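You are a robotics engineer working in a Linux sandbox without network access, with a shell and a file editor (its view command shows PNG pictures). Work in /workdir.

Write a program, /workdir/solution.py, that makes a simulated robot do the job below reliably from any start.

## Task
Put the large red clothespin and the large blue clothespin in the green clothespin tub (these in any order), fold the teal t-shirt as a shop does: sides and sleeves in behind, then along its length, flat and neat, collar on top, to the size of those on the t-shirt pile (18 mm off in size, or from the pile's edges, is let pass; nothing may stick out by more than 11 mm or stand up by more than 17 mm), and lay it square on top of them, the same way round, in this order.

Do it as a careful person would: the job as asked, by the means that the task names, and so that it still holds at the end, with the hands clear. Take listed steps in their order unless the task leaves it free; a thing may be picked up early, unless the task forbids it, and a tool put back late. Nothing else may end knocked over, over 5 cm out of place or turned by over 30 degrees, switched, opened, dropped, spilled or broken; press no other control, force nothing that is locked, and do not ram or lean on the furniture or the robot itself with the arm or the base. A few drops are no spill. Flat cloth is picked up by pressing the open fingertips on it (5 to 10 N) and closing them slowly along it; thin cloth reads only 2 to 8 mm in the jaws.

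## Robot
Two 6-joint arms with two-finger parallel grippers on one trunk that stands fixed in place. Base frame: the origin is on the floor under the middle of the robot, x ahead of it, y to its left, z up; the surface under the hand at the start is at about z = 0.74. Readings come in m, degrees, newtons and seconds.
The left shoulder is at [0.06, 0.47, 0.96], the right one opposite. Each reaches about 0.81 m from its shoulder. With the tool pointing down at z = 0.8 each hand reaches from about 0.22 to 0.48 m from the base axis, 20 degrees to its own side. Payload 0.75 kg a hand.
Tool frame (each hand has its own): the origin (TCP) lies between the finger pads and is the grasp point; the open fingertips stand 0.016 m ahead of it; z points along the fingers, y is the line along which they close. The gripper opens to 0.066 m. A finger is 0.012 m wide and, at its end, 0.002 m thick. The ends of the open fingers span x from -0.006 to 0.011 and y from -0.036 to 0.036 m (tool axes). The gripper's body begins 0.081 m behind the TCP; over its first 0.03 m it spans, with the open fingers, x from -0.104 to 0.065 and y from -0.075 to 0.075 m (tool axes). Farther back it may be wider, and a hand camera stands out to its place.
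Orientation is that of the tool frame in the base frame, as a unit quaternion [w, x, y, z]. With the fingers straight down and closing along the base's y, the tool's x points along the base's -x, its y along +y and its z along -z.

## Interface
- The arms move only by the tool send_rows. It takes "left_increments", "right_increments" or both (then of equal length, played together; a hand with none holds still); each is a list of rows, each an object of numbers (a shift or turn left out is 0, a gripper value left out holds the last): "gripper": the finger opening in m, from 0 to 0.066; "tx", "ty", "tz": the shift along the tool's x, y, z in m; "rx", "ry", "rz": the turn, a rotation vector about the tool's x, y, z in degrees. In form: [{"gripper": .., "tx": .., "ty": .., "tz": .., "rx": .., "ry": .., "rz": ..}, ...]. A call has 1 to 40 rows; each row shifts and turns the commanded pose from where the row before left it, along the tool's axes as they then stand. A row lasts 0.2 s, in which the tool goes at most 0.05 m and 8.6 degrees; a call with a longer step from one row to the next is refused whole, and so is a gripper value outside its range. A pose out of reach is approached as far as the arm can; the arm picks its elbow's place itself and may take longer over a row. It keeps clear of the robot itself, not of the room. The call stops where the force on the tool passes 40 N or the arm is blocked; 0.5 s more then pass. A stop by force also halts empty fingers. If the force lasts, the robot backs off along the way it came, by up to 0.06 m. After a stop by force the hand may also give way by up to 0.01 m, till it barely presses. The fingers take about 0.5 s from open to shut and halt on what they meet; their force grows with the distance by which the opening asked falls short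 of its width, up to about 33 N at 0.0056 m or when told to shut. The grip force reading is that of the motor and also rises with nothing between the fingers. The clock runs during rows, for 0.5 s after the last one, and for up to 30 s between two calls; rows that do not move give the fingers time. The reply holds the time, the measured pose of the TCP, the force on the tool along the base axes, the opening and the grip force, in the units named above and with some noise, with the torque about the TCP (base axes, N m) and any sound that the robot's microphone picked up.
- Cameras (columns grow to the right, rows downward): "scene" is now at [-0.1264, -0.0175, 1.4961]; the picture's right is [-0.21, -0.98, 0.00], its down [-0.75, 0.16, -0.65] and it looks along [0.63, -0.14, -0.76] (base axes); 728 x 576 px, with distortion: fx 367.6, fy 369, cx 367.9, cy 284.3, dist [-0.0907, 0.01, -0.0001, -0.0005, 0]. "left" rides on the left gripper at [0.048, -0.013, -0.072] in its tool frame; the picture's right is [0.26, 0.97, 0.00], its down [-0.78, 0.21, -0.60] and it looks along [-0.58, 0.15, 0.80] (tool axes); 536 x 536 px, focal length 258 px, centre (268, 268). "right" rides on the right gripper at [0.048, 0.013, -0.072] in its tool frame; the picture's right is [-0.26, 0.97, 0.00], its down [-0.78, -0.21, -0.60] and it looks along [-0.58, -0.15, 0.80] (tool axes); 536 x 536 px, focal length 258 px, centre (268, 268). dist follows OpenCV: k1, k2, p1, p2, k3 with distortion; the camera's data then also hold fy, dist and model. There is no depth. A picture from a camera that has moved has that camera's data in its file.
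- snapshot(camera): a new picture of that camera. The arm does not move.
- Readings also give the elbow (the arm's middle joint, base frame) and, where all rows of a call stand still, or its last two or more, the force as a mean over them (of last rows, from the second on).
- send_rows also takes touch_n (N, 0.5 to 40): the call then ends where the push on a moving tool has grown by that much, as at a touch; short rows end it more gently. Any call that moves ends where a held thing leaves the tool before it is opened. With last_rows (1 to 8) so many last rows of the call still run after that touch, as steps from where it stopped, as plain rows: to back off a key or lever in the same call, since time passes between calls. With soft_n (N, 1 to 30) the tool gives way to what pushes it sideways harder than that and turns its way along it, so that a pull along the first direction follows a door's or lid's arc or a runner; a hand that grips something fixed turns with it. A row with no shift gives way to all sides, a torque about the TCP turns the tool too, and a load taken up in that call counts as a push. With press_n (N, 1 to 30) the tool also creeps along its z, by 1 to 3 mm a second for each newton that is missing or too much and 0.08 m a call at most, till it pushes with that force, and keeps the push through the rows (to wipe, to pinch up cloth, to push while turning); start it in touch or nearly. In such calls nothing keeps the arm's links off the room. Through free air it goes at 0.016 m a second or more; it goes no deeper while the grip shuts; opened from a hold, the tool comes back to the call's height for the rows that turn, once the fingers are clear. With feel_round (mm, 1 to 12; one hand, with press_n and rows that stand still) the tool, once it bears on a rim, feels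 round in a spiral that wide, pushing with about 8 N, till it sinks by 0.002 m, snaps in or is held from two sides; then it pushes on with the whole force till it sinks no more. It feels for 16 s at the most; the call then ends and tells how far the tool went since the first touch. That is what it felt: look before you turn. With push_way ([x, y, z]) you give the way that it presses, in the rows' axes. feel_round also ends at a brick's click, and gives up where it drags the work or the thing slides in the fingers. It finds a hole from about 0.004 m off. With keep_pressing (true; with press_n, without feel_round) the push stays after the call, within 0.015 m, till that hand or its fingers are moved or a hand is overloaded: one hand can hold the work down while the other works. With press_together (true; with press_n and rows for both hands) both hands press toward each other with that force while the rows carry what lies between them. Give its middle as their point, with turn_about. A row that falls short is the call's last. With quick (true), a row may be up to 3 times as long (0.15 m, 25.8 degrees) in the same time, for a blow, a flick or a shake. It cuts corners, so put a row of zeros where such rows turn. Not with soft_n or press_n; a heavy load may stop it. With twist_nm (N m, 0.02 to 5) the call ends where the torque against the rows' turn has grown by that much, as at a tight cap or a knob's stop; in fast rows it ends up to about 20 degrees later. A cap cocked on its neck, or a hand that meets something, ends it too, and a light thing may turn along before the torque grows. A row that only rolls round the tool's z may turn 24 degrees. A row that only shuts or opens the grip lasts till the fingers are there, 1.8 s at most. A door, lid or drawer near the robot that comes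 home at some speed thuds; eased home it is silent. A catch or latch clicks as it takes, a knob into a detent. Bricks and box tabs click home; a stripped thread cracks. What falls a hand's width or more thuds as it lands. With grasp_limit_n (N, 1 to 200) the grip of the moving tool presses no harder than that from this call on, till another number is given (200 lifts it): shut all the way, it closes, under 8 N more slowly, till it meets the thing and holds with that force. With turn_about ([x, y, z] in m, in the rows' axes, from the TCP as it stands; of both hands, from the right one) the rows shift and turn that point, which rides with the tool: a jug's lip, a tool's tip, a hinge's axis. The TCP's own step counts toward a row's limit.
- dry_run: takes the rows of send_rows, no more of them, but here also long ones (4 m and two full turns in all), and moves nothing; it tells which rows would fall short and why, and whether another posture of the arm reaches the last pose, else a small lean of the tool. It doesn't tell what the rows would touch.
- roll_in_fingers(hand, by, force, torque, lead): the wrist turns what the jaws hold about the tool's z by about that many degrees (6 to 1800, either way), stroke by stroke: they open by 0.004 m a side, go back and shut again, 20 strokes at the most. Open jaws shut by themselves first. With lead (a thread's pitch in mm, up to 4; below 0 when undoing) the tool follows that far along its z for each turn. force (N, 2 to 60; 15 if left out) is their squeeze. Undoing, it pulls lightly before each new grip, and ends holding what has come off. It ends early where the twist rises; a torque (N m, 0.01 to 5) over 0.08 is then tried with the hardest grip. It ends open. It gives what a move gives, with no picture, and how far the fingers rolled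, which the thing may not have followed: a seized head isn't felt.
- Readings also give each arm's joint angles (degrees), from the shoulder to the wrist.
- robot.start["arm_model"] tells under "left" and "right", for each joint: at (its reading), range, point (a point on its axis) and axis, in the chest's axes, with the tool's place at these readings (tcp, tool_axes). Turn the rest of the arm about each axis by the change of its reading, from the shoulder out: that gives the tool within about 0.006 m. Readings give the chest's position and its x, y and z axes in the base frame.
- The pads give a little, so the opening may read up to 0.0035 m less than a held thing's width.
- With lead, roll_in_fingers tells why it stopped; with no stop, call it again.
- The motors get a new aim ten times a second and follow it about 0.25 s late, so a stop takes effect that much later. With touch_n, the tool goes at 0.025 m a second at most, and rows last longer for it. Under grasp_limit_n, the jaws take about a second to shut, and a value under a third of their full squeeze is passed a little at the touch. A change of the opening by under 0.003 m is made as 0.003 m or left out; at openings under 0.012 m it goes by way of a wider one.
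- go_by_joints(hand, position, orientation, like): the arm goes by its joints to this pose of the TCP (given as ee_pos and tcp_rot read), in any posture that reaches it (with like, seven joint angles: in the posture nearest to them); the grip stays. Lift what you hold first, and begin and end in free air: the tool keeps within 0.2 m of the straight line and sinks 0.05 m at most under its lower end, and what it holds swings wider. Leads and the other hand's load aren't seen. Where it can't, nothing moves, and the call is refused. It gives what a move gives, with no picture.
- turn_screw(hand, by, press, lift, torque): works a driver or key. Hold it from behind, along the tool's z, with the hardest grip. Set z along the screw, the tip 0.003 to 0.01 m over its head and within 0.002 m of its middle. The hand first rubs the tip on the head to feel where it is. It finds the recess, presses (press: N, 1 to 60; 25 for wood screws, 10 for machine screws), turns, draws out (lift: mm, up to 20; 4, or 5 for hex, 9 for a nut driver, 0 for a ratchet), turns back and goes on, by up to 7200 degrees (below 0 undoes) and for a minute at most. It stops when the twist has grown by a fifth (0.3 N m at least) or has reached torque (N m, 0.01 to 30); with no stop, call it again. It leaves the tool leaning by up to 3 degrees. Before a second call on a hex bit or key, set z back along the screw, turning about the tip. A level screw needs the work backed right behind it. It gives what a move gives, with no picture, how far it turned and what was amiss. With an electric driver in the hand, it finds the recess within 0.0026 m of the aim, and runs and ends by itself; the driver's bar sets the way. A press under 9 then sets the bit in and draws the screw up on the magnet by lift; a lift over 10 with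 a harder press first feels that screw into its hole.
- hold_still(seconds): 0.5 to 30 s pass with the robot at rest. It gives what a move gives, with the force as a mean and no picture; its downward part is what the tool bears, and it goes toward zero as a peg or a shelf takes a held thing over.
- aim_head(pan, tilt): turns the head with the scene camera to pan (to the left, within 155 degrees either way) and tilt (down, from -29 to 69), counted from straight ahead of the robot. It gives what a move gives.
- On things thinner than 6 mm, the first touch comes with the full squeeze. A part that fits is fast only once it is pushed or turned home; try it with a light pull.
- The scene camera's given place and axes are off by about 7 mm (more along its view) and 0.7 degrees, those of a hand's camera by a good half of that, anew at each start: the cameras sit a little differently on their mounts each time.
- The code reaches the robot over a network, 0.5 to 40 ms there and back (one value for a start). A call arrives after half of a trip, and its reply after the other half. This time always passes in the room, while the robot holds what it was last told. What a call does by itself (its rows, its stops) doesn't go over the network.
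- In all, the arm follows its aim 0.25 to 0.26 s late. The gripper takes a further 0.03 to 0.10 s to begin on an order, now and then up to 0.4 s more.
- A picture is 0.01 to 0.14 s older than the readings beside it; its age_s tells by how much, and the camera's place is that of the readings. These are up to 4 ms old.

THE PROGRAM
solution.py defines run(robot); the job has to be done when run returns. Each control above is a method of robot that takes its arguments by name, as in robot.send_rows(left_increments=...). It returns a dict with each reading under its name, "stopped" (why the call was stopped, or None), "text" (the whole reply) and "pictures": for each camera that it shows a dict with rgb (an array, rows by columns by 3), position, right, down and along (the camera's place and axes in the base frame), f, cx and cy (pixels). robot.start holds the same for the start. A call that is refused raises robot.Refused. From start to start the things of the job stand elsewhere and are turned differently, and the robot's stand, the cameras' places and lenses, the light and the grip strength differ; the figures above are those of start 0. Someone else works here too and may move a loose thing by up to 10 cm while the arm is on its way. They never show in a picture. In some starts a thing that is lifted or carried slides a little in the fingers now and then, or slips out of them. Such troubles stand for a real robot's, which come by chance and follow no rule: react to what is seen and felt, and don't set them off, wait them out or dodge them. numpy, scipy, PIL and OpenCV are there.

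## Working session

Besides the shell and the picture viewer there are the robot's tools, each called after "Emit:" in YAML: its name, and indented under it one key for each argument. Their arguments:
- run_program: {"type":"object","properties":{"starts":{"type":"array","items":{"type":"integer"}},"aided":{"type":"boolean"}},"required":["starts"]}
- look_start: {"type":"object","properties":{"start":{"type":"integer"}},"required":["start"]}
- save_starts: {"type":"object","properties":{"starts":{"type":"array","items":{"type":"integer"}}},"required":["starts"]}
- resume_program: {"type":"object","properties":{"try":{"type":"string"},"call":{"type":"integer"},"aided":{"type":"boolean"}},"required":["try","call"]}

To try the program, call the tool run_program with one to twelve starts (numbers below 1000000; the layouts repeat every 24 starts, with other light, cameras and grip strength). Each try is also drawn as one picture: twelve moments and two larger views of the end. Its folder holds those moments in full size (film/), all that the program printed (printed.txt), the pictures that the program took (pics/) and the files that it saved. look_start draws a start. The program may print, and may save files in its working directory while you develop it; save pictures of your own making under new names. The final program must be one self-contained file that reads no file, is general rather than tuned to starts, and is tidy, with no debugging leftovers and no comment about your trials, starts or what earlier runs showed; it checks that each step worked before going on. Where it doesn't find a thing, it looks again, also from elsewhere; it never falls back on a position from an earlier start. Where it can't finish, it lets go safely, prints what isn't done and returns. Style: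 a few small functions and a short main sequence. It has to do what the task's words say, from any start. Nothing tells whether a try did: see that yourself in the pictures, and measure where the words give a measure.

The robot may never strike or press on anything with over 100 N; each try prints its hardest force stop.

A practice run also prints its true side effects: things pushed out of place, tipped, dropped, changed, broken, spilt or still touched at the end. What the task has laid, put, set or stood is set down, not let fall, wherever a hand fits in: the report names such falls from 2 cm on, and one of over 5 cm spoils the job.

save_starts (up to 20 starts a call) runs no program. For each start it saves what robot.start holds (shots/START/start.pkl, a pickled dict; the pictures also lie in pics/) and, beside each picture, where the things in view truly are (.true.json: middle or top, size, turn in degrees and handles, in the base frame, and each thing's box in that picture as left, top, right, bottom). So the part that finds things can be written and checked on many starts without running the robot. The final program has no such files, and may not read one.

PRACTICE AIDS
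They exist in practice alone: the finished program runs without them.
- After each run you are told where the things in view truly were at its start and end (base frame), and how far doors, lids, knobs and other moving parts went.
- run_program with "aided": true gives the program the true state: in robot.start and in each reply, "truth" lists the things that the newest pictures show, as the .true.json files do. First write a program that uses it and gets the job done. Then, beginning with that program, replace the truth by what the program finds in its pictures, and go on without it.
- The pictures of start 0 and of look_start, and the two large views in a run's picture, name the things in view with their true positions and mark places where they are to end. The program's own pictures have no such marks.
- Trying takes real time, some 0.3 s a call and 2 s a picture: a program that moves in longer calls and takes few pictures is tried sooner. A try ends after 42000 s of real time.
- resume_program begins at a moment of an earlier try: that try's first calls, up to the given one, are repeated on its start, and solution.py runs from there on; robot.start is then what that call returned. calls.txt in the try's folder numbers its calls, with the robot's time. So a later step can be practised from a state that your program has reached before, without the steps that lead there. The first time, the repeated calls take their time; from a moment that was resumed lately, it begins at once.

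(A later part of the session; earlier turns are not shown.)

Emit:
run_program:
  starts: [0,1,3,4,5,6,7,10,15,16,17,23]
  aided: true

```text
start 0: the program ran to its end; ended at 200 s after 106 calls; force stops 0; side effects: tee pile was pushed out of place; picture: runs/015_start0/film.png
truly, at the start (base frame, m): large red clothespin middle [0.292, 0.067, 0.748], turned 167.0 degrees; peg tub top [0.553, 0.215, 0.744], turned -64.0 degrees; large blue clothespin middle [0.448, 0.064, 0.748], turned -96.0 degrees; teal t-shirt middle [0.483, -0.173, 0.768], its own corners (two of the hem, then the upper outer ends) [[0.485, -0.216, 0.743], [0.425, -0.2, 0.741], [0.506, -0.033, 0.741], [0.524, -0.251, 0.745]], the middle of its top edge [0.539, -0.223, 0.742], 22% lying open
truly, at the end (base frame, m): large red clothespin middle [0.501, 0.421, 0.752], turned 112.0 degrees; peg tub top [0.515, 0.428, 0.744], turned -67.0 degrees; large blue clothespin middle [0.533, 0.432, 0.752], turned -68.0 degrees; teal t-shirt middle [0.432, -0.269, 0.785], its own corners (two of the hem, then the upper outer ends) [[0.451, -0.131, 0.742], [0.501, -0.343, 0.781], [0.521, -0.351, 0.774], [0.512, -0.193, 0.785]], the middle of its top edge [0.564, -0.304, 0.756], 40% lying open; folded orange t-shirt middle [0.424, -0.246, 0.771], turned -85.0 degrees; folded yellow t-shirt middle [0.44, -0.247, 0.75], turned -87.0 degrees; green clothespin tub middle [0.515, 0.428, 0.76], turned -67.0 degrees; red shop towel middle [0.623, 0.676, 0.758], its own corners [[0.579, 0.685, 0.741], [0.543, 0.618, 0.755], [0.661, 0.527, 0.742], [0.641, 0.803, 0.741]], 33% lying open

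start 1: the program ran to its end; ended at 207 s after 122 calls; force stops 0; side effects: tee pile was pushed out of place; tee pile was pushed out of place; picture: runs/015_start1/film.png
truly, at the start (base frame, m): large red clothespin middle [0.439, 0.055, 0.748], turned -58.0 degrees; peg tub top [0.531, 0.215, 0.744], turned -55.0 degrees; large blue clothespin middle [0.288, 0.086, 0.748], turned -112.0 degrees; teal t-shirt middle [0.479, -0.22, 0.768], its own corners (two of the hem, then the upper outer ends) [[0.495, -0.26, 0.743], [0.433, -0.265, 0.741], [0.455, -0.08, 0.741], [0.543, -0.28, 0.745]], the middle of its top edge [0.549, -0.249, 0.742], 22% lying open; green clothespin tub middle [0.531, 0.215, 0.76], turned -55.0 degrees
truly, at the end (base frame, m): large red clothespin middle [0.516, 0.427, 0.752], turned -73.0 degrees; peg tub top [0.524, 0.45, 0.744], turned -73.0 degrees; large blue clothespin middle [0.549, 0.438, 0.752], turned -73.0 degrees; teal t-shirt middle [0.345, -0.26, 0.782], its own corners (two of the hem, then the upper outer ends) [[0.324, -0.046, 0.753], [0.433, -0.169, 0.798], [0.451, -0.41, 0.741], [0.391, -0.156, 0.79]], the middle of its top edge [0.394, -0.374, 0.76], 35% lying open; folded orange t-shirt middle [0.384, -0.215, 0.771], turned -108.0 degrees; folded yellow t-shirt middle [0.41, -0.28, 0.75], turned -97.0 degrees; green clothespin tub middle [0.524, 0.45, 0.76], turned -73.0 degrees; red shop towel middle [0.623, 0.677, 0.758], its own corners [[0.579, 0.685, 0.741], [0.543, 0.618, 0.755], [0.661, 0.528, 0.742], [0.64, 0.804, 0.741]], 33% lying open

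start 3: the program ran to its end; ended at 223 s after 124 calls; force stops 0; side effects: tee pile was pushed out of place; picture: runs/015_start3/film.png
truly, at the start (base frame, m): large red clothespin middle [0.242, 0.277, 0.748], turned 79.0 degrees; peg tub top [0.46, 0.087, 0.744], turned -106.0 degrees; large blue clothespin middle [0.314, 0.074, 0.748], turned -57.0 degrees; teal t-shirt middle [0.303, -0.173, 0.768], its own corners (two of the hem, then the upper outer ends) [[0.307, -0.215, 0.743], [0.246, -0.203, 0.741], [0.317, -0.031, 0.741], [0.348, -0.248, 0.745]], the middle of its top edge [0.362, -0.219, 0.742], 22% lying open; green clothespin tub middle [0.46, 0.087, 0.76], turned -106.0 degrees
truly, at the end (base frame, m): large red clothespin middle [0.495, 0.429, 0.752], turned 73.0 degrees; peg tub top [0.515, 0.426, 0.744], turned -104.0 degrees; large blue clothespin middle [0.527, 0.417, 0.752], turned -102.0 degrees; teal t-shirt middle [0.419, -0.342, 0.793], its own corners (two of the hem, then the upper outer ends) [[0.36, -0.222, 0.787], [0.515, -0.208, 0.771], [0.615, -0.331, 0.751], [0.425, -0.33, 0.798]], the middle of its top edge [0.469, -0.363, 0.795], 36% lying open; green clothespin tub middle [0.515, 0.426, 0.76], turned -104.0 degrees; red shop towel middle [0.523, 0.676, 0.758], its own corners [[0.479, 0.685, 0.741], [0.443, 0.618, 0.755], [0.561, 0.527, 0.742], [0.541, 0.803, 0.741]], 33% lying open

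start 4: the program ran to its end; ended at 293 s after 168 calls; force stops 1, the hardest at 62 N; side effects: tee pile was pushed out of place; picture: runs/015_start4/film.png
truly, at the start (base frame, m): large red clothespin middle [0.302, 0.197, 0.748], turned -70.0 degrees; peg tub top [0.554, 0.218, 0.744], turned -124.0 degrees; large blue clothespin middle [0.381, 0.116, 0.748], turned -107.0 degrees; teal t-shirt middle [0.47, -0.106, 0.768], its own corners (two of the hem, then the upper outer ends) [[0.484, -0.146, 0.743], [0.422, -0.149, 0.741], [0.45, 0.035, 0.741], [0.532, -0.168, 0.745]], the middle of its top edge [0.538, -0.137, 0.742], 22% lying open; green clothespin tub middle [0.554, 0.218, 0.76], turned -124.0 degrees
truly, at the end (base frame, m): large red clothespin middle [0.532, 0.405, 0.752], turned 53.0 degrees; peg tub top [0.526, 0.425, 0.744], turned -126.0 degrees; large blue clothespin middle [0.507, 0.426, 0.752], turned 54.0 degrees; teal t-shirt middle [0.453, 0.13, 0.758], its own corners (two of the hem, then the upper outer ends) [[0.55, 0.118, 0.744], [0.383, 0.001, 0.742], [0.547, 0.077, 0.772], [0.538, 0.187, 0.741]], the middle of its top edge [0.335, 0.119, 0.742], 32% lying open; folded orange t-shirt middle [0.405, -0.184, 0.771], turned -85.0 degrees; folded yellow t-shirt middle [0.417, -0.184, 0.75], turned -86.0 degrees; green clothespin tub middle [0.526, 0.425, 0.76], turned -126.0 degrees; red shop towel middle [0.623, 0.726, 0.758], its own corners [[0.579, 0.735, 0.741], [0.543, 0.668, 0.755], [0.661, 0.577, 0.742], [0.641, 0.853, 0.741]], 33% lying open

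start 5: the program ran to its end; ended at 236 s after 135 calls; force stops 0; side effects: tee pile was pushed out of place; picture: runs/015_start5/film.png
truly, at the start (base frame, m): large red clothespin middle [0.282, 0.29, 0.748], turned 41.0 degrees; peg tub top [0.544, 0.256, 0.744], turned -117.0 degrees; large blue clothespin middle [0.383, 0.234, 0.748], turned 91.0 degrees; teal t-shirt middle [0.474, -0.177, 0.768], its own corners (two of the hem, then the upper outer ends) [[0.494, -0.216, 0.743], [0.433, -0.227, 0.741], [0.435, -0.04, 0.741], [0.544, -0.231, 0.745]], the middle of its top edge [0.546, -0.199, 0.742], 22% lying open; green clothespin tub middle [0.544, 0.256, 0.76], turned -117.0 degrees
truly, at the end (base frame, m): large red clothespin middle [0.543, 0.427, 0.752], turned 73.0 degrees; peg tub top [0.528, 0.436, 0.744], turned -110.0 degrees; large blue clothespin middle [0.521, 0.44, 0.752], turned -107.0 degrees; teal t-shirt middle [0.34, -0.272, 0.772], its own corners (two of the hem, then the upper outer ends) [[0.251, -0.04, 0.754], [0.465, -0.168, 0.783], [0.467, -0.435, 0.741], [0.349, -0.119, 0.756]], the middle of its top edge [0.39, -0.352, 0.791], 40% lying open; folded orange t-shirt middle [0.431, -0.266, 0.771], turned -80.0 degrees; folded yellow t-shirt middle [0.445, -0.262, 0.75], turned -81.0 degrees; green clothespin tub middle [0.528, 0.436, 0.76], turned -110.0 degrees; red shop towel middle [0.623, 0.726, 0.758], its own corners [[0.579, 0.735, 0.741], [0.543, 0.668, 0.755], [0.661, 0.577, 0.742], [0.641, 0.853, 0.741]], 33% lying open

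start 6: the program ran to its end; ended at 271 s after 176 calls; force stops 1, the hardest at 40 N; side effects: tee pile was pushed out of place; picture: runs/015_start6/film.png
truly, at the start (base frame, m): large red clothespin middle [0.328, 0.131, 0.748], turned -88.0 degrees; peg tub top [0.586, 0.096, 0.744], turned -123.0 degrees; large blue clothespin middle [0.397, 0.208, 0.748], turned 88.0 degrees; teal t-shirt middle [0.536, -0.2, 0.768], its own corners (two of the hem, then the upper outer ends) [[0.551, -0.24, 0.743], [0.489, -0.244, 0.741], [0.513, -0.059, 0.741], [0.599, -0.261, 0.745]], the middle of its top edge [0.605, -0.229, 0.742], 22% lying open; green clothespin tub middle [0.586, 0.096, 0.76], turned -123.0 degrees
truly, at the end (base frame, m): large red clothespin middle [0.537, 0.408, 0.752], turned -125.0 degrees; peg tub top [0.523, 0.418, 0.744], turned -130.0 degrees; large blue clothespin middle [0.546, 0.392, 0.752], turned 52.0 degrees; teal t-shirt middle [0.458, 0.003, 0.744], its own corners (two of the hem, then the upper outer ends) [[0.707, -0.166, 0.742], [0.703, 0.167, 0.745], [0.359, 0.193, 0.741], [0.386, -0.208, 0.741]], the middle of its top edge [0.247, -0.003, 0.719], 93% lying open; folded orange t-shirt middle [0.457, -0.391, 0.771], turned -101.0 degrees; folded yellow t-shirt middle [0.469, -0.439, 0.75], turned -102.0 degrees; green clothespin tub middle [0.523, 0.418, 0.76], turned -130.0 degrees

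start 7: the program ran to its end; ended at 250 s after 151 calls; force stops 0; side effects: tee pile was pushed out of place; picture: runs/015_start7/film.png
truly, at the start (base frame, m): large red clothespin middle [0.332, 0.145, 0.748], turned -72.0 degrees; peg tub top [0.534, 0.153, 0.744], turned -73.0 degrees; large blue clothespin middle [0.422, 0.123, 0.748], turned -74.0 degrees; teal t-shirt middle [0.521, -0.183, 0.768], its own corners (two of the hem, then the upper outer ends) [[0.517, -0.226, 0.743], [0.46, -0.202, 0.741], [0.564, -0.047, 0.741], [0.551, -0.266, 0.745]], the middle of its top edge [0.57, -0.241, 0.742], 22% lying open; green clothespin tub middle [0.534, 0.153, 0.76], turned -73.0 degrees
truly, at the end (base frame, m): large red clothespin middle [0.5, 0.419, 0.752], turned -68.0 degrees; peg tub top [0.518, 0.423, 0.744], turned -74.0 degrees; large blue clothespin middle [0.535, 0.428, 0.752], turned -73.0 degrees; teal t-shirt middle [0.359, -0.414, 0.785], its own corners (two of the hem, then the upper outer ends) [[0.319, -0.26, 0.742], [0.341, -0.282, 0.8], [0.453, -0.482, 0.794], [0.254, -0.432, 0.653]], the middle of its top edge [0.347, -0.323, 0.799], 24% lying open; folded orange t-shirt middle [0.441, -0.37, 0.771], turned -95.0 degrees; folded yellow t-shirt middle [0.45, -0.376, 0.75], turned -96.0 degrees; green clothespin tub middle [0.518, 0.423, 0.76], turned -74.0 degrees

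start 10: the program ran to its end; ended at 217 s after 115 calls; force stops 2, the hardest at 51 N; side effects: tee pile was pushed out of place; large blue clothespin was let fall 3 cm into its place; picture: runs/015_start10/film.png
truly, at the start (base frame, m): large red clothespin middle [0.302, 0.21, 0.748], turned 15.0 degrees; peg tub top [0.465, 0.265, 0.744], turned -108.0 degrees; large blue clothespin middle [0.263, 0.338, 0.748], turned -114.0 degrees; teal t-shirt middle [0.438, 0.036, 0.768], its own corners (two of the hem, then the upper outer ends) [[0.453, -0.004, 0.743], [0.392, -0.008, 0.741], [0.415, 0.177, 0.741], [0.502, -0.025, 0.745]], the middle of its top edge [0.507, 0.007, 0.742], 22% lying open; green clothespin tub middle [0.465, 0.265, 0.76], turned -108.0 degrees
truly, at the end (base frame, m): large red clothespin middle [0.503, 0.449, 0.752], turned -111.0 degrees; peg tub top [0.516, 0.433, 0.744], turned -110.0 degrees; large blue clothespin middle [0.534, 0.425, 0.752], turned -109.0 degrees; teal t-shirt middle [0.471, 0.023, 0.757], its own corners (two of the hem, then the upper outer ends) [[0.332, 0.089, 0.752], [0.393, 0.152, 0.763], [0.51, -0.034, 0.764], [0.457, 0.04, 0.75]], the middle of its top edge [0.388, 0.008, 0.758], 28% lying open; folded orange t-shirt middle [0.386, -0.275, 0.771], turned -81.0 degrees; folded yellow t-shirt middle [0.395, -0.274, 0.75], turned -82.0 degrees; green clothespin tub middle [0.516, 0.433, 0.76], turned -110.0 degrees

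start 15: the program ran to its end; ended at 252 s after 146 calls; force stops 1, the hardest at 40 N; side effects: tee pile was pushed out of place; large red clothespin was let fall 3 cm into its place; picture: runs/015_start15/film.png
truly, at the start (base frame, m): large red clothespin middle [0.319, 0.225, 0.748], turned 55.0 degrees; peg tub top [0.564, 0.336, 0.744], turned -108.0 degrees; large blue clothespin middle [0.446, 0.231, 0.748], turned -133.0 degrees; teal t-shirt middle [0.472, 0.031, 0.768], its own corners (two of the hem, then the upper outer ends) [[0.46, -0.011, 0.743], [0.408, 0.024, 0.741], [0.54, 0.156, 0.741], [0.485, -0.057, 0.745]], the middle of its top edge [0.509, -0.035, 0.742], 22% lying open; green clothespin tub middle [0.564, 0.336, 0.76], turned -108.0 degrees
truly, at the end (base frame, m): large red clothespin middle [0.535, 0.413, 0.752], turned -116.0 degrees; peg tub top [0.525, 0.429, 0.744], turned -110.0 degrees; large blue clothespin middle [0.51, 0.431, 0.752], turned -114.0 degrees; teal t-shirt middle [0.464, 0.029, 0.761], its own corners (two of the hem, then the upper outer ends) [[0.616, 0.076, 0.743], [0.556, -0.032, 0.751], [0.428, -0.036, 0.752], [0.533, 0.029, 0.742]], the middle of its top edge [0.538, 0.052, 0.781], 22% lying open; folded orange t-shirt middle [0.369, -0.258, 0.771], turned -83.0 degrees; folded yellow t-shirt middle [0.381, -0.258, 0.75], turned -85.0 degrees; green clothespin tub middle [0.525, 0.429, 0.76], turned -110.0 degrees

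start 16: the program ran to its end; ended at 368 s after 258 calls; force stops 0; side effects: tee pile was pushed out of place; picture: runs/015_start16/film.png
truly, at the start (base frame, m): large red clothespin middle [0.306, 0.103, 0.748], turned -55.0 degrees; peg tub top [0.532, 0.129, 0.744], turned -114.0 degrees; large blue clothespin middle [0.276, 0.222, 0.748], turned -95.0 degrees; teal t-shirt middle [0.512, -0.122, 0.768], its own corners (two of the hem, then the upper outer ends) [[0.531, -0.161, 0.743], [0.47, -0.171, 0.741], [0.474, 0.015, 0.741], [0.582, -0.176, 0.745]], the middle of its top edge [0.584, -0.144, 0.742], 22% lying open; green clothespin tub middle [0.532, 0.129, 0.76], turned -114.0 degrees
truly, at the end (base frame, m): large red clothespin middle [0.502, 0.425, 0.752], turned -109.0 degrees; peg tub top [0.519, 0.419, 0.744], turned -109.0 degrees; large blue clothespin middle [0.534, 0.408, 0.752], turned -99.0 degrees; teal t-shirt middle [0.505, 0.081, 0.758], its own corners (two of the hem, then the upper outer ends) [[0.667, 0.169, 0.742], [0.584, 0.066, 0.754], [0.375, 0.118, 0.741], [0.554, -0.001, 0.742]], the middle of its top edge [0.403, 0.026, 0.742], 33% lying open; folded orange t-shirt middle [0.402, -0.201, 0.771], turned -90.0 degrees; folded yellow t-shirt middle [0.412, -0.235, 0.75], turned -89.0 degrees; green clothespin tub middle [0.519, 0.419, 0.76], turned -109.0 degrees; red shop towel middle [0.623, 0.726, 0.758], its own corners [[0.579, 0.735, 0.741], [0.543, 0.668, 0.755], [0.661, 0.577, 0.742], [0.641, 0.853, 0.741]], 33% lying open

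start 17: the program ran to its end; ended at 231 s after 125 calls; force stops 0; side effects: tee pile was pushed out of place; picture: runs/015_start17/film.png
truly, at the start (base frame, m): large red clothespin middle [0.462, 0.135, 0.748], turned -122.0 degrees; peg tub top [0.576, 0.312, 0.744], turned -96.0 degrees; large blue clothespin middle [0.405, 0.284, 0.748], turned -122.0 degrees; teal t-shirt middle [0.501, -0.026, 0.768], its own corners (two of the hem, then the upper outer ends) [[0.498, -0.07, 0.743], [0.44, -0.048, 0.741], [0.538, 0.111, 0.741], [0.533, -0.109, 0.745]], the middle of its top edge [0.551, -0.082, 0.742], 22% lying open; green clothespin tub middle [0.576, 0.312, 0.76], turned -96.0 degrees
truly, at the end (base frame, m): large red clothespin middle [0.505, 0.424, 0.752], turned -100.0 degrees; peg tub top [0.522, 0.428, 0.744], turned -99.0 degrees; large blue clothespin middle [0.537, 0.427, 0.752], turned 79.0 degrees; teal t-shirt middle [0.447, -0.088, 0.755], its own corners (two of the hem, then the upper outer ends) [[0.384, 0.05, 0.748], [0.468, 0.063, 0.769], [0.462, -0.1, 0.758], [0.464, -0.074, 0.765]], the middle of its top edge [0.419, -0.016, 0.745], 29% lying open; folded orange t-shirt middle [0.425, -0.396, 0.771], turned -92.0 degrees; folded yellow t-shirt middle [0.434, -0.4, 0.75], turned -93.0 degrees; green clothespin tub middle [0.522, 0.428, 0.76], turned -99.0 degrees

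start 23: the program ran to its end; ended at 177 s after 91 calls; force stops 0; side effects: tee pile was pushed out of place; picture: runs/015_start23/film.png
truly, at the start (base frame, m): large red clothespin middle [0.294, 0.342, 0.748], turned 132.0 degrees; peg tub top [0.463, 0.253, 0.744], turned -93.0 degrees; large blue clothespin middle [0.272, 0.241, 0.748], turned -86.0 degrees; teal t-shirt middle [0.488, -0.028, 0.768], its own corners (two of the hem, then the upper outer ends) [[0.483, -0.071, 0.743], [0.426, -0.045, 0.741], [0.535, 0.107, 0.741], [0.515, -0.112, 0.745]], the middle of its top edge [0.535, -0.087, 0.742], 22% lying open; green clothespin tub middle [0.463, 0.253, 0.76], turned -93.0 degrees
truly, at the end (base frame, m): large red clothespin middle [0.502, 0.436, 0.752], turned 97.0 degrees; peg tub top [0.519, 0.43, 0.744], turned -95.0 degrees; large blue clothespin middle [0.537, 0.425, 0.752], turned -96.0 degrees; teal t-shirt middle [0.398, -0.25, 0.784], its own corners (two of the hem, then the upper outer ends) [[0.507, -0.131, 0.753], [0.485, -0.358, 0.746], [0.499, -0.346, 0.772], [0.439, -0.081, 0.741]], the middle of its top edge [0.501, -0.221, 0.788], 36% lying open; folded orange t-shirt middle [0.427, -0.243, 0.771], turned -85.0 degrees; green clothespin tub middle [0.519, 0.43, 0.76], turned -95.0 degrees
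```

```bash
cd /workdir; for s in 0 1 3 4 5 6 7 10 15 16 17 23; do echo "== $s"; grep -E "variant|pinched|Z result|^strip|^pack |^pile|!!" runs/015_start$s/log.txt | cut -c1-170; done 2>&1 | head -330
```

```text
== 0
variant Z 0 0.036
pinched None [0.005]
pinched None [0.0026, 0.0037]
pinched None [0.0042, 0.0042]
pinched Z00 [0.0043, 0.0042]
Z result -0.155 0.191 -89.697 0.49
pinched Z10 [0.0044, 0.0049]
Z result -0.185 0.21 -89.953 0.486
strip [0.423 0.268 0.   ] -89.762 0.104 0.482
pinched M [0.0043, 0.0035]
pile [ 0.487 -0.523  0.   ] 0.0 0.23 0.206
pile [ 0.422 -0.245  0.   ] 6.582 0.228 0.207
pack [0.324 0.105 0.   ] -4.065 0.13 0.263
pinched T [0.0074, 0.0071]
== 1
variant Z 1 0.046
pinched None [0.0036]
pinched None [0.0036, 0.0026]
pinched None [0.0036, 0.0043]
pinched Z00 [0.0036, 0.0036]
Z result -0.175 0.214 -89.527 0.493
strip [0.415 0.273 0.   ] -89.253 0.106 0.489
pinched M [0.0036, 0.0046]
pile [ 0.5  -0.54  0.  ] 31.866 0.232 0.216
pile [ 0.418 -0.244  0.   ] 0.0 0.232 0.204
pack [0.309 0.086 0.   ] 3.468 0.135 0.274
pinched T0 [0.0019, 0.0026]
pinched T1 [0.0, 0.0017]
pinched T2 [0.0, 0.0024]
== 3
variant C 0 0.036
   !! left hand out of reach, approached as far as the arm can: row 18 (row 18: the arm would meet the robot's body; short by 0.004 m and 0.0 degrees)
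pinched None [0.0067]
pinched None [0.0069, 0.0029]
pinched None [0.0028, 0.0049]
pinched B0 [0.0042, 0.0041]
pinched A [0.0059, 0.0036]
strip [0.347 0.275 0.   ] -83.663 0.093 0.477
pinched H [0.0041, 0.0024]
pack [ 0.239 -0.214  0.   ] 37.663 0.107 0.261
   !! left hand out of reach, approached as far as the arm can: row 16 (row 16: the arm would meet the robot's body; short by 0.029 m and 0.0 degrees)
   !! left hand out of reach, approached as far as the arm can: row 1 (row 1: the arm would meet the robot's body; short by 0.026 m and 2.0 degrees)
   !! left hand out of reach, approached as far as the arm can: row 1 (row 1: the arm would meet the robot's body; short by 0.012 m and 0.0 degrees)
   !! left hand out of reach, approached as far as the arm can: row 1 (row 1: the arm would meet the robot's body; short by 0.02 m and 1.0 degrees)
   !! left hand out of reach, approached as far as the arm can: row 1 (row 1: the arm would meet the robot's body; short by 0.025 m and 1.0 degrees)
pinched M [0.0174, 0.0171]
   !! right hand out of reach, approached as far as the arm can: row 12 (row 12: joint 6 at its end (1 is at the shoulder); short by 0.01 m and 2.0 degrees)
   !! right hand out of reach, approached as far as the arm can: row 3 (row 3: joint 6 at its end (1 is at the shoulder); short by 0.011 m and 1.0 degrees)
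   !! right hand out of reach, approached as far as the arm can: row 3 (row 3: joint 6 at its end (1 is at the shoulder); short by 0.021 m and 1.0 degrees)
   !! right hand out of reach, approached as far as the arm can: row 2 (row 2: joint 6 at its end (1 is at the shoulder); short by 0.036 m and 1.0 degrees)
pile [ 0.418 -0.505  0.   ] 12.407 0.229 0.209
pile [ 0.4   -0.318  0.   ] 8.427 0.227 0.207
pack [ 0.242 -0.021  0.   ] -7.851 0.107 0.305
   !! right hand out of reach, approached as far as the arm can: row 1 (row 1: joint 6 at its end (1 is at the shoulder); short by 0.016 m and 1.0 degrees)
   !! right hand out of reach, approached as far as the arm can: row 2 (row 2: joint 6 at its end (1 is at the shoulder); short by 0.008 m and 1.0 degrees)
   !! right hand out of reach, approached as far as the arm can: row 1 (row 1: the arm would meet the robot's body; short by 0.004 m and 1.0 degrees)
   !! right hand out of reach, approached as far as the arm can: row 1 (row 1: the arm would meet the robot's body; short by 0.033 m and 1.0 degrees)
pinched T [0.002, 0.0043]
   !! left hand out of reach, approached as far as the arm can: row 11 (row 11: joint 2 at its end (1 is at the shoulder); short by 0.006 m and 2.0 degrees)
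   !! left hand out of reach, approached as far as the arm can: row 1 (row 1: the arm is stretched; short by 0.011 m and 5.0 degrees)
   !! left hand out of reach, approached as far as the arm can: row 3 (row 3: joint 2 at its end (1 is at the shoulder); short by 0.02 m and 5.0 degrees)
== 4
variant Z 2 0.046
pinched None [0.0046]
   !! right hand out of reach, approached as far as the arm can: row 17 (row 17: joint 2 at its end (1 is at the shoulder); short by 0.032 m and 4.0 degrees)
   !! right hand out of reach, approached as far as the arm can: row 1 (row 1: joint 2 at its end (1 is at the shoulder); short by 0.033 m and 3.0 degrees)
   !! right hand out of reach, approached as far as the arm can: row 1 (row 1: joint 2 at its end (1 is at the shoulder); short by 0.035 m and 3.0 degrees)
   !! right hand out of reach, approached as far as the arm can: row 1 (row 1: joint 2 at its end (1 is at the shoulder); short by 0.013 m and 1.0 degrees)
   !! right hand out of reach, approached as far as the arm can: row 1 (row 1: joint 2 at its end (1 is at the shoulder); short by 0.04 m and 3.0 degrees)
   !! right hand out of reach, approached as far as the arm can: row 1 (row 1: joint 2 at its end (1 is at the shoulder); short by 0.038 m and 3.0 degrees)
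pinched None [0.025, 0.0261]
   !! right hand out of reach, approached as far as the arm can: row 17 (row 17: joint 2 at its end (1 is at the shoulder); short by 0.028 m and 3.0 degrees)
   !! right hand out of reach, approached as far as the arm can: row 1 (row 1: joint 2 at its end (1 is at the shoulder); short by 0.043 m and 4.0 degrees)
   !! right hand out of reach, approached as far as the arm can: row 1 (row 1: joint 2 at its end (1 is at the shoulder); short by 0.035 m and 3.0 degrees)
   !! right hand out of reach, approached as far as the arm can: row 1 (row 1: joint 2 at its end (1 is at the shoulder); short by 0.014 m and 1.0 degrees)
   !! right hand out of reach, approached as far as the arm can: row 1 (row 1: joint 2 at its end (1 is at the shoulder); short by 0.037 m and 3.0 degrees)
   !! right hand out of reach, approached as far as the arm can: row 1 (row 1: joint 2 at its end (1 is at the shoulder); short by 0.037 m and 3.0 degrees)
pinched None [0.025, 0.0242]
   !! left hand out of reach, approached as far as the arm can: row 18 (row 18: joint 2 at its end (1 is at the shoulder); short by 0.013 m and 4.0 degrees) | right hand 
   !! right hand out of reach, approached as far as the arm can: row 18 (row 18: joint 2 at its end (1 is at the shoulder); short by 0.013 m and 1.0 degrees)
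   !! right hand out of reach, approached as far as the arm can: row 1 (row 1: joint 2 at its end (1 is at the shoulder); short by 0.037 m and 3.0 degrees)
   !! right hand out of reach, approached as far as the arm can: row 1 (row 1: joint 2 at its end (1 is at the shoulder); short by 0.039 m and 3.0 degrees)
   !! right hand out of reach, approached as far as the arm can: row 1 (row 1: joint 2 at its end (1 is at the shoulder); short by 0.015 m and 1.0 degrees)
   !! right hand out of reach, approached as far as the arm can: row 1 (row 1: joint 2 at its end (1 is at the shoulder); short by 0.046 m and 3.0 degrees)
   !! right hand out of reach, approached as far as the arm can: row 1 (row 1: joint 2 at its end (1 is at the shoulder); short by 0.042 m and 3.0 degrees)
pinched None [0.0208, 0.0206]
   !! right hand out of reach, approached as far as the arm can: row 1 (row 1: joint 2 at its end (1 is at the shoulder); short by 0.011 m and 2.0 degrees)
   !! right hand out of reach, approached as far as the arm can: row 24 (row 24: the arm can't take that pose from this posture; short by 0.013 m and 0.0 degrees)
pinched Z00 [0.0086, 0.0035]
Z result -0.155 0.143 -89.065 0.419
pinched Z10 [0.0062, 0.0021]
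Z result -0.185 0.179 -92.683 0.452
pinched Z20 [0.0024, 0.0032]
pinched Z21 [0.0027, 0.0034]
pinched Z22 [0.0026, 0.0056]
Z result -0.215 0.189 -91.58 0.482
strip [0.402 0.298 0.   ] -85.241 0.094 0.48
pinched M [0.0067, 0.0035]
pile [ 0.415 -0.49   0.   ] 7.125 0.225 0.202
pile [ 0.395 -0.191  0.   ] 0.0 0.226 0.178
pack [0.319 0.103 0.   ] 4.922 0.113 0.278
   !! stopped in row 5 (left hand): the force on the tool passed its limit at 62 N (the readings are from after the stop); the commanded pose is now the measured one
pinched T [0.0362, 0.024]
== 5
variant Z 3 0.036
pinched None [0.0066]
pinched None [0.0029, 0.0051]
pinched None [0.0026, 0.0046]
pinched Z00 [0.0035, 0.0031]
Z result -0.175 0.189 -91.755 0.492
pinched Z10 [0.0084, 0.0033]
Z result -0.205 0.206 -90.09 0.49
strip [0.42  0.262 0.   ] -89.511 0.102 0.486
pinched M [0.0059, 0.0044]
pile [ 0.489 -0.485  0.   ] 9.926 0.23 0.207
pile [ 0.421 -0.27   0.   ] 7.595 0.23 0.206
pack [0.32  0.074 0.   ] -3.112 0.135 0.248
pinched T0 [0.0051, 0.0048]
pinched T1 [0.0046, 0.0051]
pinched T2 [0.0, 0.0018]
== 6
variant Z 4 0.046
pinched None [0.0038]
pinched None [0.003, 0.0046]
   !! stopped in row 6 (left hand): the force on the tool passed its limit at 40 N (the readings are from after the stop); the commanded pose is now the measured one
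pinched None [0.0228, 0.0133]
   !! right hand out of reach, approached as far as the arm can: row 17 (row 17: joint 6 at its end (1 is at the shoulder); short by 0.018 m and 6.0 degrees)
   !! right hand out of reach, approached as far as the arm can: row 1 (row 1: joint 6 at its end (1 is at the shoulder); short by 0.023 m and 5.0 degrees)
   !! right hand out of reach, approached as far as the arm can: row 1 (row 1: joint 6 at its end (1 is at the shoulder); short by 0.02 m and 5.0 degrees)
   !! right hand out of reach, approached as far as the arm can: row 1 (row 1: joint 6 at its end (1 is at the shoulder); short by 0.007 m and 2.0 degrees)
   !! right hand out of reach, approached as far as the arm can: row 1 (row 1: joint 6 at its end (1 is at the shoulder); short by 0.022 m and 5.0 degrees)
   !! right hand out of reach, approached as far as the arm can: row 1 (row 1: joint 6 at its end (1 is at the shoulder); short by 0.029 m and 6.0 degrees)
pinched Z00 [0.027, 0.0274]
   !! right hand out of reach, approached as far as the arm can: row 17 (row 17: joint 6 at its end (1 is at the shoulder); short by 0.009 m and 3.0 degrees)
   !! right hand out of reach, approached as far as the arm can: row 1 (row 1: joint 6 at its end (1 is at the shoulder); short by 0.02 m and 5.0 degrees)
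   !! right hand out of reach, approached as far as the arm can: row 1 (row 1: joint 6 at its end (1 is at the shoulder); short by 0.017 m and 5.0 degrees)
   !! right hand out of reach, approached as far as the arm can: row 1 (row 1: joint 6 at its end (1 is at the shoulder); short by 0.007 m and 2.0 degrees)
   !! right hand out of reach, approached as far as the arm can: row 1 (row 1: joint 6 at its end (1 is at the shoulder); short by 0.029 m and 6.0 degrees)
   !! right hand out of reach, approached as far as the arm can: row 1 (row 1: joint 6 at its end (1 is at the shoulder); short by 0.026 m and 5.0 degrees)
pinched Z01 [0.0308, 0.0308]
   !! right hand out of reach, approached as far as the arm can: row 17 (row 17: joint 6 at its end (1 is at the shoulder); short by 0.018 m and 5.0 degrees)
   !! right hand out of reach, approached as far as the arm can: row 1 (row 1: joint 6 at its end (1 is at the shoulder); short by 0.022 m and 5.0 degrees)
   !! right hand out of reach, approached as far as the arm can: row 1 (row 1: joint 6 at its end (1 is at the shoulder); short by 0.021 m and 5.0 degrees)
   !! right hand out of reach, approached as far as the arm can: row 1 (row 1: joint 6 at its end (1 is at the shoulder); short by 0.006 m and 2.0 degrees)
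   !! right hand out of reach, approached as far as the arm can: row 1 (row 1: joint 6 at its end (1 is at the shoulder); short by 0.03 m and 6.0 degrees)
   !! right hand out of reach, approached as far as the arm can: row 1 (row 1: joint 6 at its end (1 is at the shoulder); short by 0.029 m and 6.0 degrees)
pinched Z02 [0.035, 0.0342]
Z result -0.155 0.439 -70.708 0.46
   !! right hand out of reach, approached as far as the arm can: row 18 (row 18: joint 6 at its end (1 is at the shoulder); short by 0.02 m and 5.0 degrees)
   !! right hand out of reach, approached as far as the arm can: row 1 (row 1: joint 6 at its end (1 is at the shoulder); short by 0.01 m and 3.0 degrees)
   !! right hand out of reach, approached as far as the arm can: row 3 (row 3: joint 2 at its end (1 is at the shoulder); short by 0.008 m and 2.0 degrees)
   !! right hand out of reach, approached as far as the arm can: row 1 (row 1: joint 2 at its end (1 is at the shoulder); short by 0.015 m and 3.0 degrees)
   !! right hand out of reach, approached as far as the arm can: row 1 (row 1: joint 2 at its end (1 is at the shoulder); short by 0.043 m and 8.0 degrees)
   !! right hand out of reach, approached as far as the arm can: row 1 (row 1: joint 2 at its end (1 is at the shoulder); short by 0.046 m and 8.0 degrees)
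pinched Z10 [0.022, 0.0224]
   !! right hand out of reach, approached as far as the arm can: row 2 (row 2: joint 2, 6 at its end (1 is at the shoulder); short by 0.011 m and 6.0 degrees)
Z result -0.14 0.44 -72.008 0.456
   !! right hand out of reach, approached as far as the arm can: row 18 (row 18: joint 6 at its end (1 is at the shoulder); short by 0.029 m and 8.0 degrees)
   !! right hand out of reach, approached as far as the arm can: row 1 (row 1: joint 6 at its end (1 is at the shoulder); short by 0.022 m and 5.0 degrees)
   !! right hand out of reach, approached as far as the arm can: row 1 (row 1: joint 6 at its end (1 is at the shoulder); short by 0.01 m and 3.0 degrees)
   !! right hand out of reach, approached as far as the arm can: row 4 (row 4: joint 6 at its end (1 is at the shoulder); short by 0.013 m and 3.0 degrees)
   !! right hand out of reach, approached as far as the arm can: row 2 (row 2: joint 2 at its end (1 is at the shoulder); short by 0.017 m and 3.0 degrees)
   !! right hand out of reach, approached as far as the arm can: row 1 (row 1: joint 2 at its end (1 is at the shoulder); short by 0.033 m and 6.0 degrees)
pinched Z20 [0.022, 0.0224]
   !! right hand out of reach, approached as far as the arm can: row 1 (row 1: joint 2 at its end (1 is at the shoulder); short by 0.007 m and 3.0 degrees)
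Z result -0.125 0.44 -70.727 0.461
strip [0.462 0.219 0.   ] -87.922 0.231 0.417
   !! left hand out of reach, approached as far as the arm can: row 15 (row 15: joint 6 at its end (1 is at the shoulder); short by 0.012 m and 0.0 degrees)
   !! left hand out of reach, approached as far as the arm can: row 1 (row 1: joint 2, 6 at its end (1 is at the shoulder); short by 0.003 m and 1.0 degrees)
   !! left hand out of reach, approached as far as the arm can: row 1 (row 1: joint 2, 6 at its end (1 is at the shoulder); short by 0.012 m and 0.0 degrees)
   !! left hand out of reach, approached as far as the arm can: row 1 (row 1: joint 2, 6 at its end (1 is at the shoulder); short by 0.023 m and 0.0 degrees)
   !! left hand out of reach, approached as far as the arm can: row 1 (row 1: joint 2, 6 at its end (1 is at the shoulder); short by 0.034 m and 1.0 degrees) | right hand
pinched M [0.016, 0.016]
   !! left hand out of reach, approached as far as the arm can: row 1 (row 1: joint 2, 6 at its end (1 is at the shoulder); short by 0.008 m and 2.0 degrees)
< truncated lines 177-184 >
...w 1: joint 6 at its end (1 is at the shoulder); short by 0.026 m and 7.0 degrees)
   !! left hand out of reach, approached as far as the arm can: row 1 (row 1: joint 6 at its end (1 is at the shoulder); short by 0.029 m and 7.0 degrees)
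   !! left hand out of reach, approached as far as the arm can: row 1 (row 1: joint 6 at its end (1 is at the shoulder); short by 0.012 m and 3.0 degrees)
   !! left hand out of reach, approached as far as the arm can: row 1 (row 1: joint 6 at its end (1 is at the shoulder); short by 0.033 m and 7.0 degrees)
   !! left hand out of reach, approached as far as the arm can: row 1 (row 1: joint 6 at its end (1 is at the shoulder); short by 0.033 m and 7.0 degrees)
pinched T [0.0255, 0.0296]
   !! left hand out of reach, approached as far as the arm can: row 1 (row 1: joint 6 at its end (1 is at the shoulder); short by 0.014 m and 6.0 degrees)
   !! left hand out of reach, approached as far as the arm can: row 3 (row 3: joint 6 at its end (1 is at the shoulder); short by 0.022 m and 4.0 degrees)
   !! left hand out of reach, approached as far as the arm can: row 4 (row 4: joint 6 at its end (1 is at the shoulder); short by 0.03 m and 4.0 degrees)
   !! left hand out of reach, approached as far as the arm can: row 14 (row 14: the arm is stretched; short by 0.026 m and 4.0 degrees)
   !! left hand out of reach, approached as far as the arm can: row 1 (row 1: the arm is stretched; short by 0.017 m and 3.0 degrees)
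   !! left hand out of reach, approached as far as the arm can: row 1 (row 1: the arm is stretched; short by 0.018 m and 4.0 degrees)
   !! left hand out of reach, approached as far as the arm can: row 17 (row 17: joint 6 at its end (1 is at the shoulder); short by 0.018 m and 4.0 degrees)
== 7
variant C 1 0.036
pinched None [0.0067]
pinched None [0.0043, 0.0041]
pinched None [0.0043, 0.0035]
pinched B0 [0.0038, 0.0043]
pinched A [0.0027, 0.0022]
strip [0.365 0.245 0.   ] -87.73 0.091 0.476
pinched H [0.003, 0.0062]
pack [ 0.477 -0.122 -0.   ] 129.773 0.118 0.287
   !! stopped in row 17 (right hand): the arm was blocked (hand on the other arm); the commanded pose is now the measured one
   !! left hand out of reach, approached as far as the arm can: row 8 (row 8: joint 2 at its end (1 is at the shoulder); short by 0.003 m and 0.0 degrees)
   !! left hand out of reach, approached as far as the arm can: row 1 (row 1: joint 2 at its end (1 is at the shoulder); short by 0.018 m and 2.0 degrees)
pinched M [0.0073, 0.0116]
   !! stopped in row 3 (right hand): the arm was blocked (hand on the other arm); the commanded pose is now the measured one
pile [ 0.56  -0.572  0.   ] 16.26 0.23 0.212
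   !! right hand out of reach, approached as far as the arm can: row 16 (row 16: joint 2 at its end (1 is at the shoulder); short by 0.021 m and 5.0 degrees)
   !! right hand out of reach, approached as far as the arm can: row 1 (row 1: joint 2 at its end (1 is at the shoulder); short by 0.016 m and 4.0 degrees)
   !! right hand out of reach, approached as far as the arm can: row 5 (row 5: joint 2 at its end (1 is at the shoulder); short by 0.016 m and 3.0 degrees)
pile [ 0.44 -0.39  0.  ] -6.953 0.23 0.206
pile [ 0.432 -0.36   0.   ] -5.492 0.23 0.207
pack [ 0.234 -0.081  0.   ] 8.25 0.123 0.272
pinched T0 [0.0057, 0.0081]
pinched T1 [0.0046, 0.0089]
pinched T2 [0.0073, 0.0078]
   !! left hand out of reach, approached as far as the arm can: row 6 (row 6: joint 2 at its end (1 is at the shoulder); short by 0.018 m and 3.0 degrees)
   !! left hand out of reach, approached as far as the arm can: row 1 (row 1: joint 2 at its end (1 is at the shoulder); short by 0.017 m and 1.0 degrees)
   !! left hand out of reach, approached as far as the arm can: row 1 (row 1: joint 2 at its end (1 is at the shoulder); short by 0.016 m and 1.0 degrees)
   !! left hand out of reach, approached as far as the arm can: row 1 (row 1: joint 2 at its end (1 is at the shoulder); short by 0.016 m and 1.0 degrees)
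== 10
variant C 2 0.046
pinched None [0.0065]
pinched None [0.0027, 0.0037]
pinched None [0.0054, 0.002]
pinched B0 [0.0085, 0.0034]
pinched A [0.0031, 0.0034]
strip [0.383 0.24  0.   ] -93.095 0.096 0.481
   !! left hand out of reach, approached as far as the arm can: row 3 (row 3: joint 2 at its end (1 is at the shoulder); short by 0.012 m and 0.0 degrees) | stopped in ro
pinched H [0.034, 0.0371]
   !! right hand out of reach, approached as far as the arm can: row 15 (row 15: joint 2 at its end (1 is at the shoulder); short by 0.008 m and 3.0 degrees)
   !! right hand out of reach, approached as far as the arm can: row 1 (row 1: joint 2 at its end (1 is at the shoulder); short by 0.017 m and 3.0 degrees)
pack [ 0.383 -0.225 -0.   ] 97.949 0.093 0.479
   !! left hand out of reach, approached as far as the arm can: row 1 (row 1: joint 6 at its end (1 is at the shoulder); short by 0.012 m and 0.0 degrees)
   !! left hand out of reach, approached as far as the arm can: row 1 (row 1: joint 6 at its end (1 is at the shoulder); short by 0.008 m and 1.0 degrees)
   !! left hand out of reach, approached as far as the arm can: row 1 (row 1: joint 6 at its end (1 is at the shoulder); short by 0.006 m and 1.0 degrees)
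   !! left hand out of reach, approached as far as the arm can: row 1 (row 1: joint 6 at its end (1 is at the shoulder); short by 0.029 m and 2.0 degrees)
pinched M [0.0, 0.002]
pile [ 0.373 -0.457  0.   ] 18.435 0.231 0.209
pile [ 0.374 -0.277  0.   ] 8.915 0.229 0.208
pack [0.33  0.045 0.   ] -20.107 0.103 0.281
   !! stopped in row 5 (right hand): the force on the tool passed its limit at 51 N (the readings are from after the stop); the commanded pose is now the measured one
pinched T [0.0238, 0.0459]
== 15
variant C 3 0.036
pinched None [0.0065]
pinched None [0.003, 0.0027]
pinched None [0.0046, 0.0038]
pinched B0 [0.0049, 0.0046]
pinched A [0.0046, 0.0034]
strip [0.373 0.246 0.   ] -87.732 0.095 0.482
pinched H [0.0019, 0.0034]
pack [ 0.393 -0.185 -0.   ] 81.039 0.117 0.255
pinched M [0.0, 0.0068]
pile [ 0.399 -0.487  0.   ] 17.103 0.238 0.219
pile [ 0.366 -0.265  0.   ] 8.13 0.235 0.212
pack [0.336 0.033 0.   ] 1.287 0.077 0.299
pinched T0 [0.0042, 0.0027]
   !! right hand out of reach, approached as far as the arm can: row 6 (row 6: joint 2 at its end (1 is at the shoulder); short by 0.007 m and 0.0 degrees) | stopped in r
pinched T1 [0.0262, 0.0255]
   !! right hand out of reach, approached as far as the arm can: row 1 (row 1: joint 2 at its end (1 is at the shoulder); short by 0.008 m and 0.0 degrees)
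   !! right hand out of reach, approached as far as the arm can: row 1 (row 1: joint 2 at its end (1 is at the shoulder); short by 0.011 m and 0.0 degrees)
   !! right hand out of reach, approached as far as the arm can: row 1 (row 1: joint 2 at its end (1 is at the shoulder); short by 0.017 m and 0.0 degrees)
   !! left hand out of reach, approached as far as the arm can: row 1 (row 1: joint 2 at its end (1 is at the shoulder); short by 0.008 m and 0.0 degrees) | right hand ou
pinched T2 [0.019, 0.0186]
   !! left hand out of reach, approached as far as the arm can: row 13 (row 13: joint 2 at its end (1 is at the shoulder); short by 0.018 m and 1.0 degrees)
   !! left hand out of reach, approached as far as the arm can: row 1 (row 1: joint 2 at its end (1 is at the shoulder); short by 0.013 m and 1.0 degrees)
   !! left hand out of reach, approached as far as the arm can: row 1 (row 1: joint 2 at its end (1 is at the shoulder); short by 0.013 m and 0.0 degrees)
== 16
variant Z 5 0.046
pinched None [0.0043]
pinched None [0.0049, 0.0041]
   !! left hand out of reach, approached as far as the arm can: row 6 (row 6: joint 2 at its end (1 is at the shoulder); short by 0.003 m and 0.0 degrees)
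pinched None [0.0133, 0.0049]
   !! left hand out of reach, approached as far as the arm can: row 20 (row 20: joint 2 at its end (1 is at the shoulder); short by 0.013 m and 3.0 degrees)
   !! left hand out of reach, approached as far as the arm can: row 1 (row 1: joint 2 at its end (1 is at the shoulder); short by 0.032 m and 6.0 degrees)
   !! left hand out of reach, approached as far as the arm can: row 1 (row 1: joint 2 at its end (1 is at the shoulder); short by 0.037 m and 6.0 degrees)
   !! left hand out of reach, approached as far as the arm can: row 1 (row 1: joint 2 at its end (1 is at the shoulder); short by 0.013 m and 2.0 degrees)
   !! left hand out of reach, approached as far as the arm can: row 1 (row 1: joint 2 at its end (1 is at the shoulder); short by 0.042 m and 6.0 degrees)
   !! left hand out of reach, approached as far as the arm can: row 1 (row 1: joint 2 at its end (1 is at the shoulder); short by 0.043 m and 6.0 degrees)
pinched Z00 [0.0281, 0.0264]
   !! left hand out of reach, approached as far as the arm can: row 20 (row 20: joint 2 at its end (1 is at the shoulder); short by 0.011 m and 2.0 degrees)
   !! left hand out of reach, approached as far as the arm can: row 1 (row 1: joint 2 at its end (1 is at the shoulder); short by 0.032 m and 6.0 degrees)
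   !! left hand out of reach, approached as far as the arm can: row 1 (row 1: joint 2 at its end (1 is at the shoulder); short by 0.033 m and 6.0 degrees)
   !! left hand out of reach, approached as far as the arm can: row 1 (row 1: joint 2 at its end (1 is at the shoulder); short by 0.014 m and 2.0 degrees)
   !! left hand out of reach, approached as far as the arm can: row 1 (row 1: joint 2 at its end (1 is at the shoulder); short by 0.04 m and 6.0 degrees)
   !! left hand out of reach, approached as far as the arm can: row 1 (row 1: joint 2 at its end (1 is at the shoulder); short by 0.04 m and 6.0 degrees)
pinched Z01 [0.0316, 0.0313]
   !! left hand out of reach, approached as far as the arm can: row 20 (row 20: joint 2 at its end (1 is at the shoulder); short by 0.011 m and 2.0 degrees)
   !! left hand out of reach, approached as far as the arm can: row 1 (row 1: joint 2 at its end (1 is at the shoulder); short by 0.031 m and 6.0 degrees)
   !! left hand out of reach, approached as far as the arm can: row 1 (row 1: joint 2 at its end (1 is at the shoulder); short by 0.037 m and 6.0 degrees)
   !! left hand out of reach, approached as far as the arm can: row 1 (row 1: joint 2 at its end (1 is at the shoulder); short by 0.014 m and 2.0 degrees)
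   !! left hand out of reach, approached as far as the arm can: row 1 (row 1: joint 2 at its end (1 is at the shoulder); short by 0.042 m and 6.0 degrees)
   !! left hand out of reach, approached as far as the arm can: row 1 (row 1: joint 2 at its end (1 is at the shoulder); short by 0.043 m and 6.0 degrees)
pinched Z02 [0.0348, 0.0345]
   !! left hand out of reach, approached as far as the arm can: row 1 (row 1: joint 2 at its end (1 is at the shoulder); short by 0.013 m and 5.0 degrees)
Z result -0.175 0.173 -165.56 0.366
   !! left hand out of reach, approached as far as the arm can: row 21 (row 21: joint 2 at its end (1 is at the shoulder); short by 0.019 m and 4.0 degrees)
   !! left hand out of reach, approached as far as the arm can: row 1 (row 1: joint 2 at its end (1 is at the shoulder); short by 0.033 m and 7.0 degrees)
   !! left hand out of reach, approached as far as the arm can: row 1 (row 1: joint 2 at its end (1 is at the shoulder); short by 0.037 m and 7.0 degrees)
   !! left hand out of reach, approached as far as the arm can: row 1 (row 1: joint 2 at its end (1 is at the shoulder); short by 0.013 m and 2.0 degrees)
   !! left hand out of reach, approached as far as the arm can: row 1 (row 1: joint 2 at its end (1 is at the shoulder); short by 0.042 m and 7.0 degrees)
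   !! left hand out of reach, approached as far as the arm can: row 1 (row 1: joint 2 at its end (1 is at the shoulder); short by 0.042 m and 6.0 degrees)
pinched Z10 [0.0302, 0.0299]
   !! left hand out of reach, approached as far as the arm can: row 21 (row 21: joint 2 at its end (1 is at the shoulder); short by 0.016 m and 4.0 degrees)
   !! left hand out of reach, approached as far as the arm can: row 1 (row 1: joint 2 at its end (1 is at the shoulder); short by 0.033 m and 7.0 degrees)
   !! left hand out of reach, approached as far as the arm can: row 1 (row 1: joint 2 at its end (1 is at the shoulder); short by 0.037 m and 7.0 degrees)
   !! left hand out of reach, approached as far as the arm can: row 1 (row 1: joint 2 at its end (1 is at the shoulder); short by 0.014 m and 2.0 degrees)
   !! left hand out of reach, approached as far as the arm can: row 1 (row 1: joint 2 at its end (1 is at the shoulder); short by 0.042 m and 6.0 degrees)
   !! left hand out of reach, approached as far as the arm can: row 1 (row 1: joint 2 at its end (1 is at the shoulder); short by 0.042 m and 6.0 degrees)
pinched Z11 [0.0342, 0.0357]
   !! left hand out of reach, approached as far as the arm can: row 21 (row 21: joint 2 at its end (1 is at the shoulder); short by 0.018 m and 4.0 degrees)
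   !! left hand out of reach, approached as far as the arm can: row 1 (row 1: joint 2 at its end (1 is at the shoulder); short by 0.033 m and 7.0 degrees)
   !! left hand out of reach, approached as far as the arm can: row 1 (row 1: joint 2 at its end (1 is at the shoulder); short by 0.038 m and 7.0 degrees)
   !! left hand out of reach, approached as far as the arm can: row 1 (row 1: joint 2 at its end (1 is at the shoulder); short by 0.013 m and 2.0 degrees)
   !! left hand out of reach, approached as far as the arm can: row 1 (row 1: joint 2 at its end (1 is at the shoulder); short by 0.041 m and 6.0 degrees)
   !! left hand out of reach, approached as far as the arm can: row 1 (row 1: joint 2 at its end (1 is at the shoulder); short by 0.042 m and 6.0 degrees)
pinched Z12 [0.0377, 0.0377]
   !! left hand out of reach, approached as far as the arm can: row 1 (row 1: joint 2 at its end (1 is at the shoulder); short by 0.013 m and 4.0 degrees)
Z result -0.205 0.173 -165.607 0.365
   !! left hand out of reach, approached as far as the arm can: row 21 (row 21: joint 2 at its end (1 is at the shoulder); short by 0.019 m and 4.0 degrees)
   !! left hand out of reach, approached as far as the arm can: row 1 (row 1: joint 2 at its end (1 is at the shoulder); short by 0.033 m and 7.0 degrees)
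   !! left hand out of reach, approached as far as the arm can: row 1 (row 1: joint 2 at its end (1 is at the shoulder); short by 0.038 m and 7.0 degrees)
   !! left hand out of reach, approached as far as the arm can: row 1 (row 1: joint 2 at its end (1 is at the shoulder); short by 0.014 m and 2.0 degrees)
   !! left hand out of reach, approached as far as the arm can: row 1 (row 1: joint 2 at its end (1 is at the shoulder); short by 0.041 m and 7.0 degrees)
   !! left hand out of reach, approached as far as the arm can: row 1 (row 1: joint 2 at its end (1 is at the shoulder); short by 0.042 m and 6.0 degrees)
```

```bash
cd /workdir; python3 dev/view.py 015 0,1,4,5,6,16,23 flat,R,Z0,Z1,Z2,pack,end 0.15 0.8 -0.45 0.35 0.003
```

```text
(no output)
```

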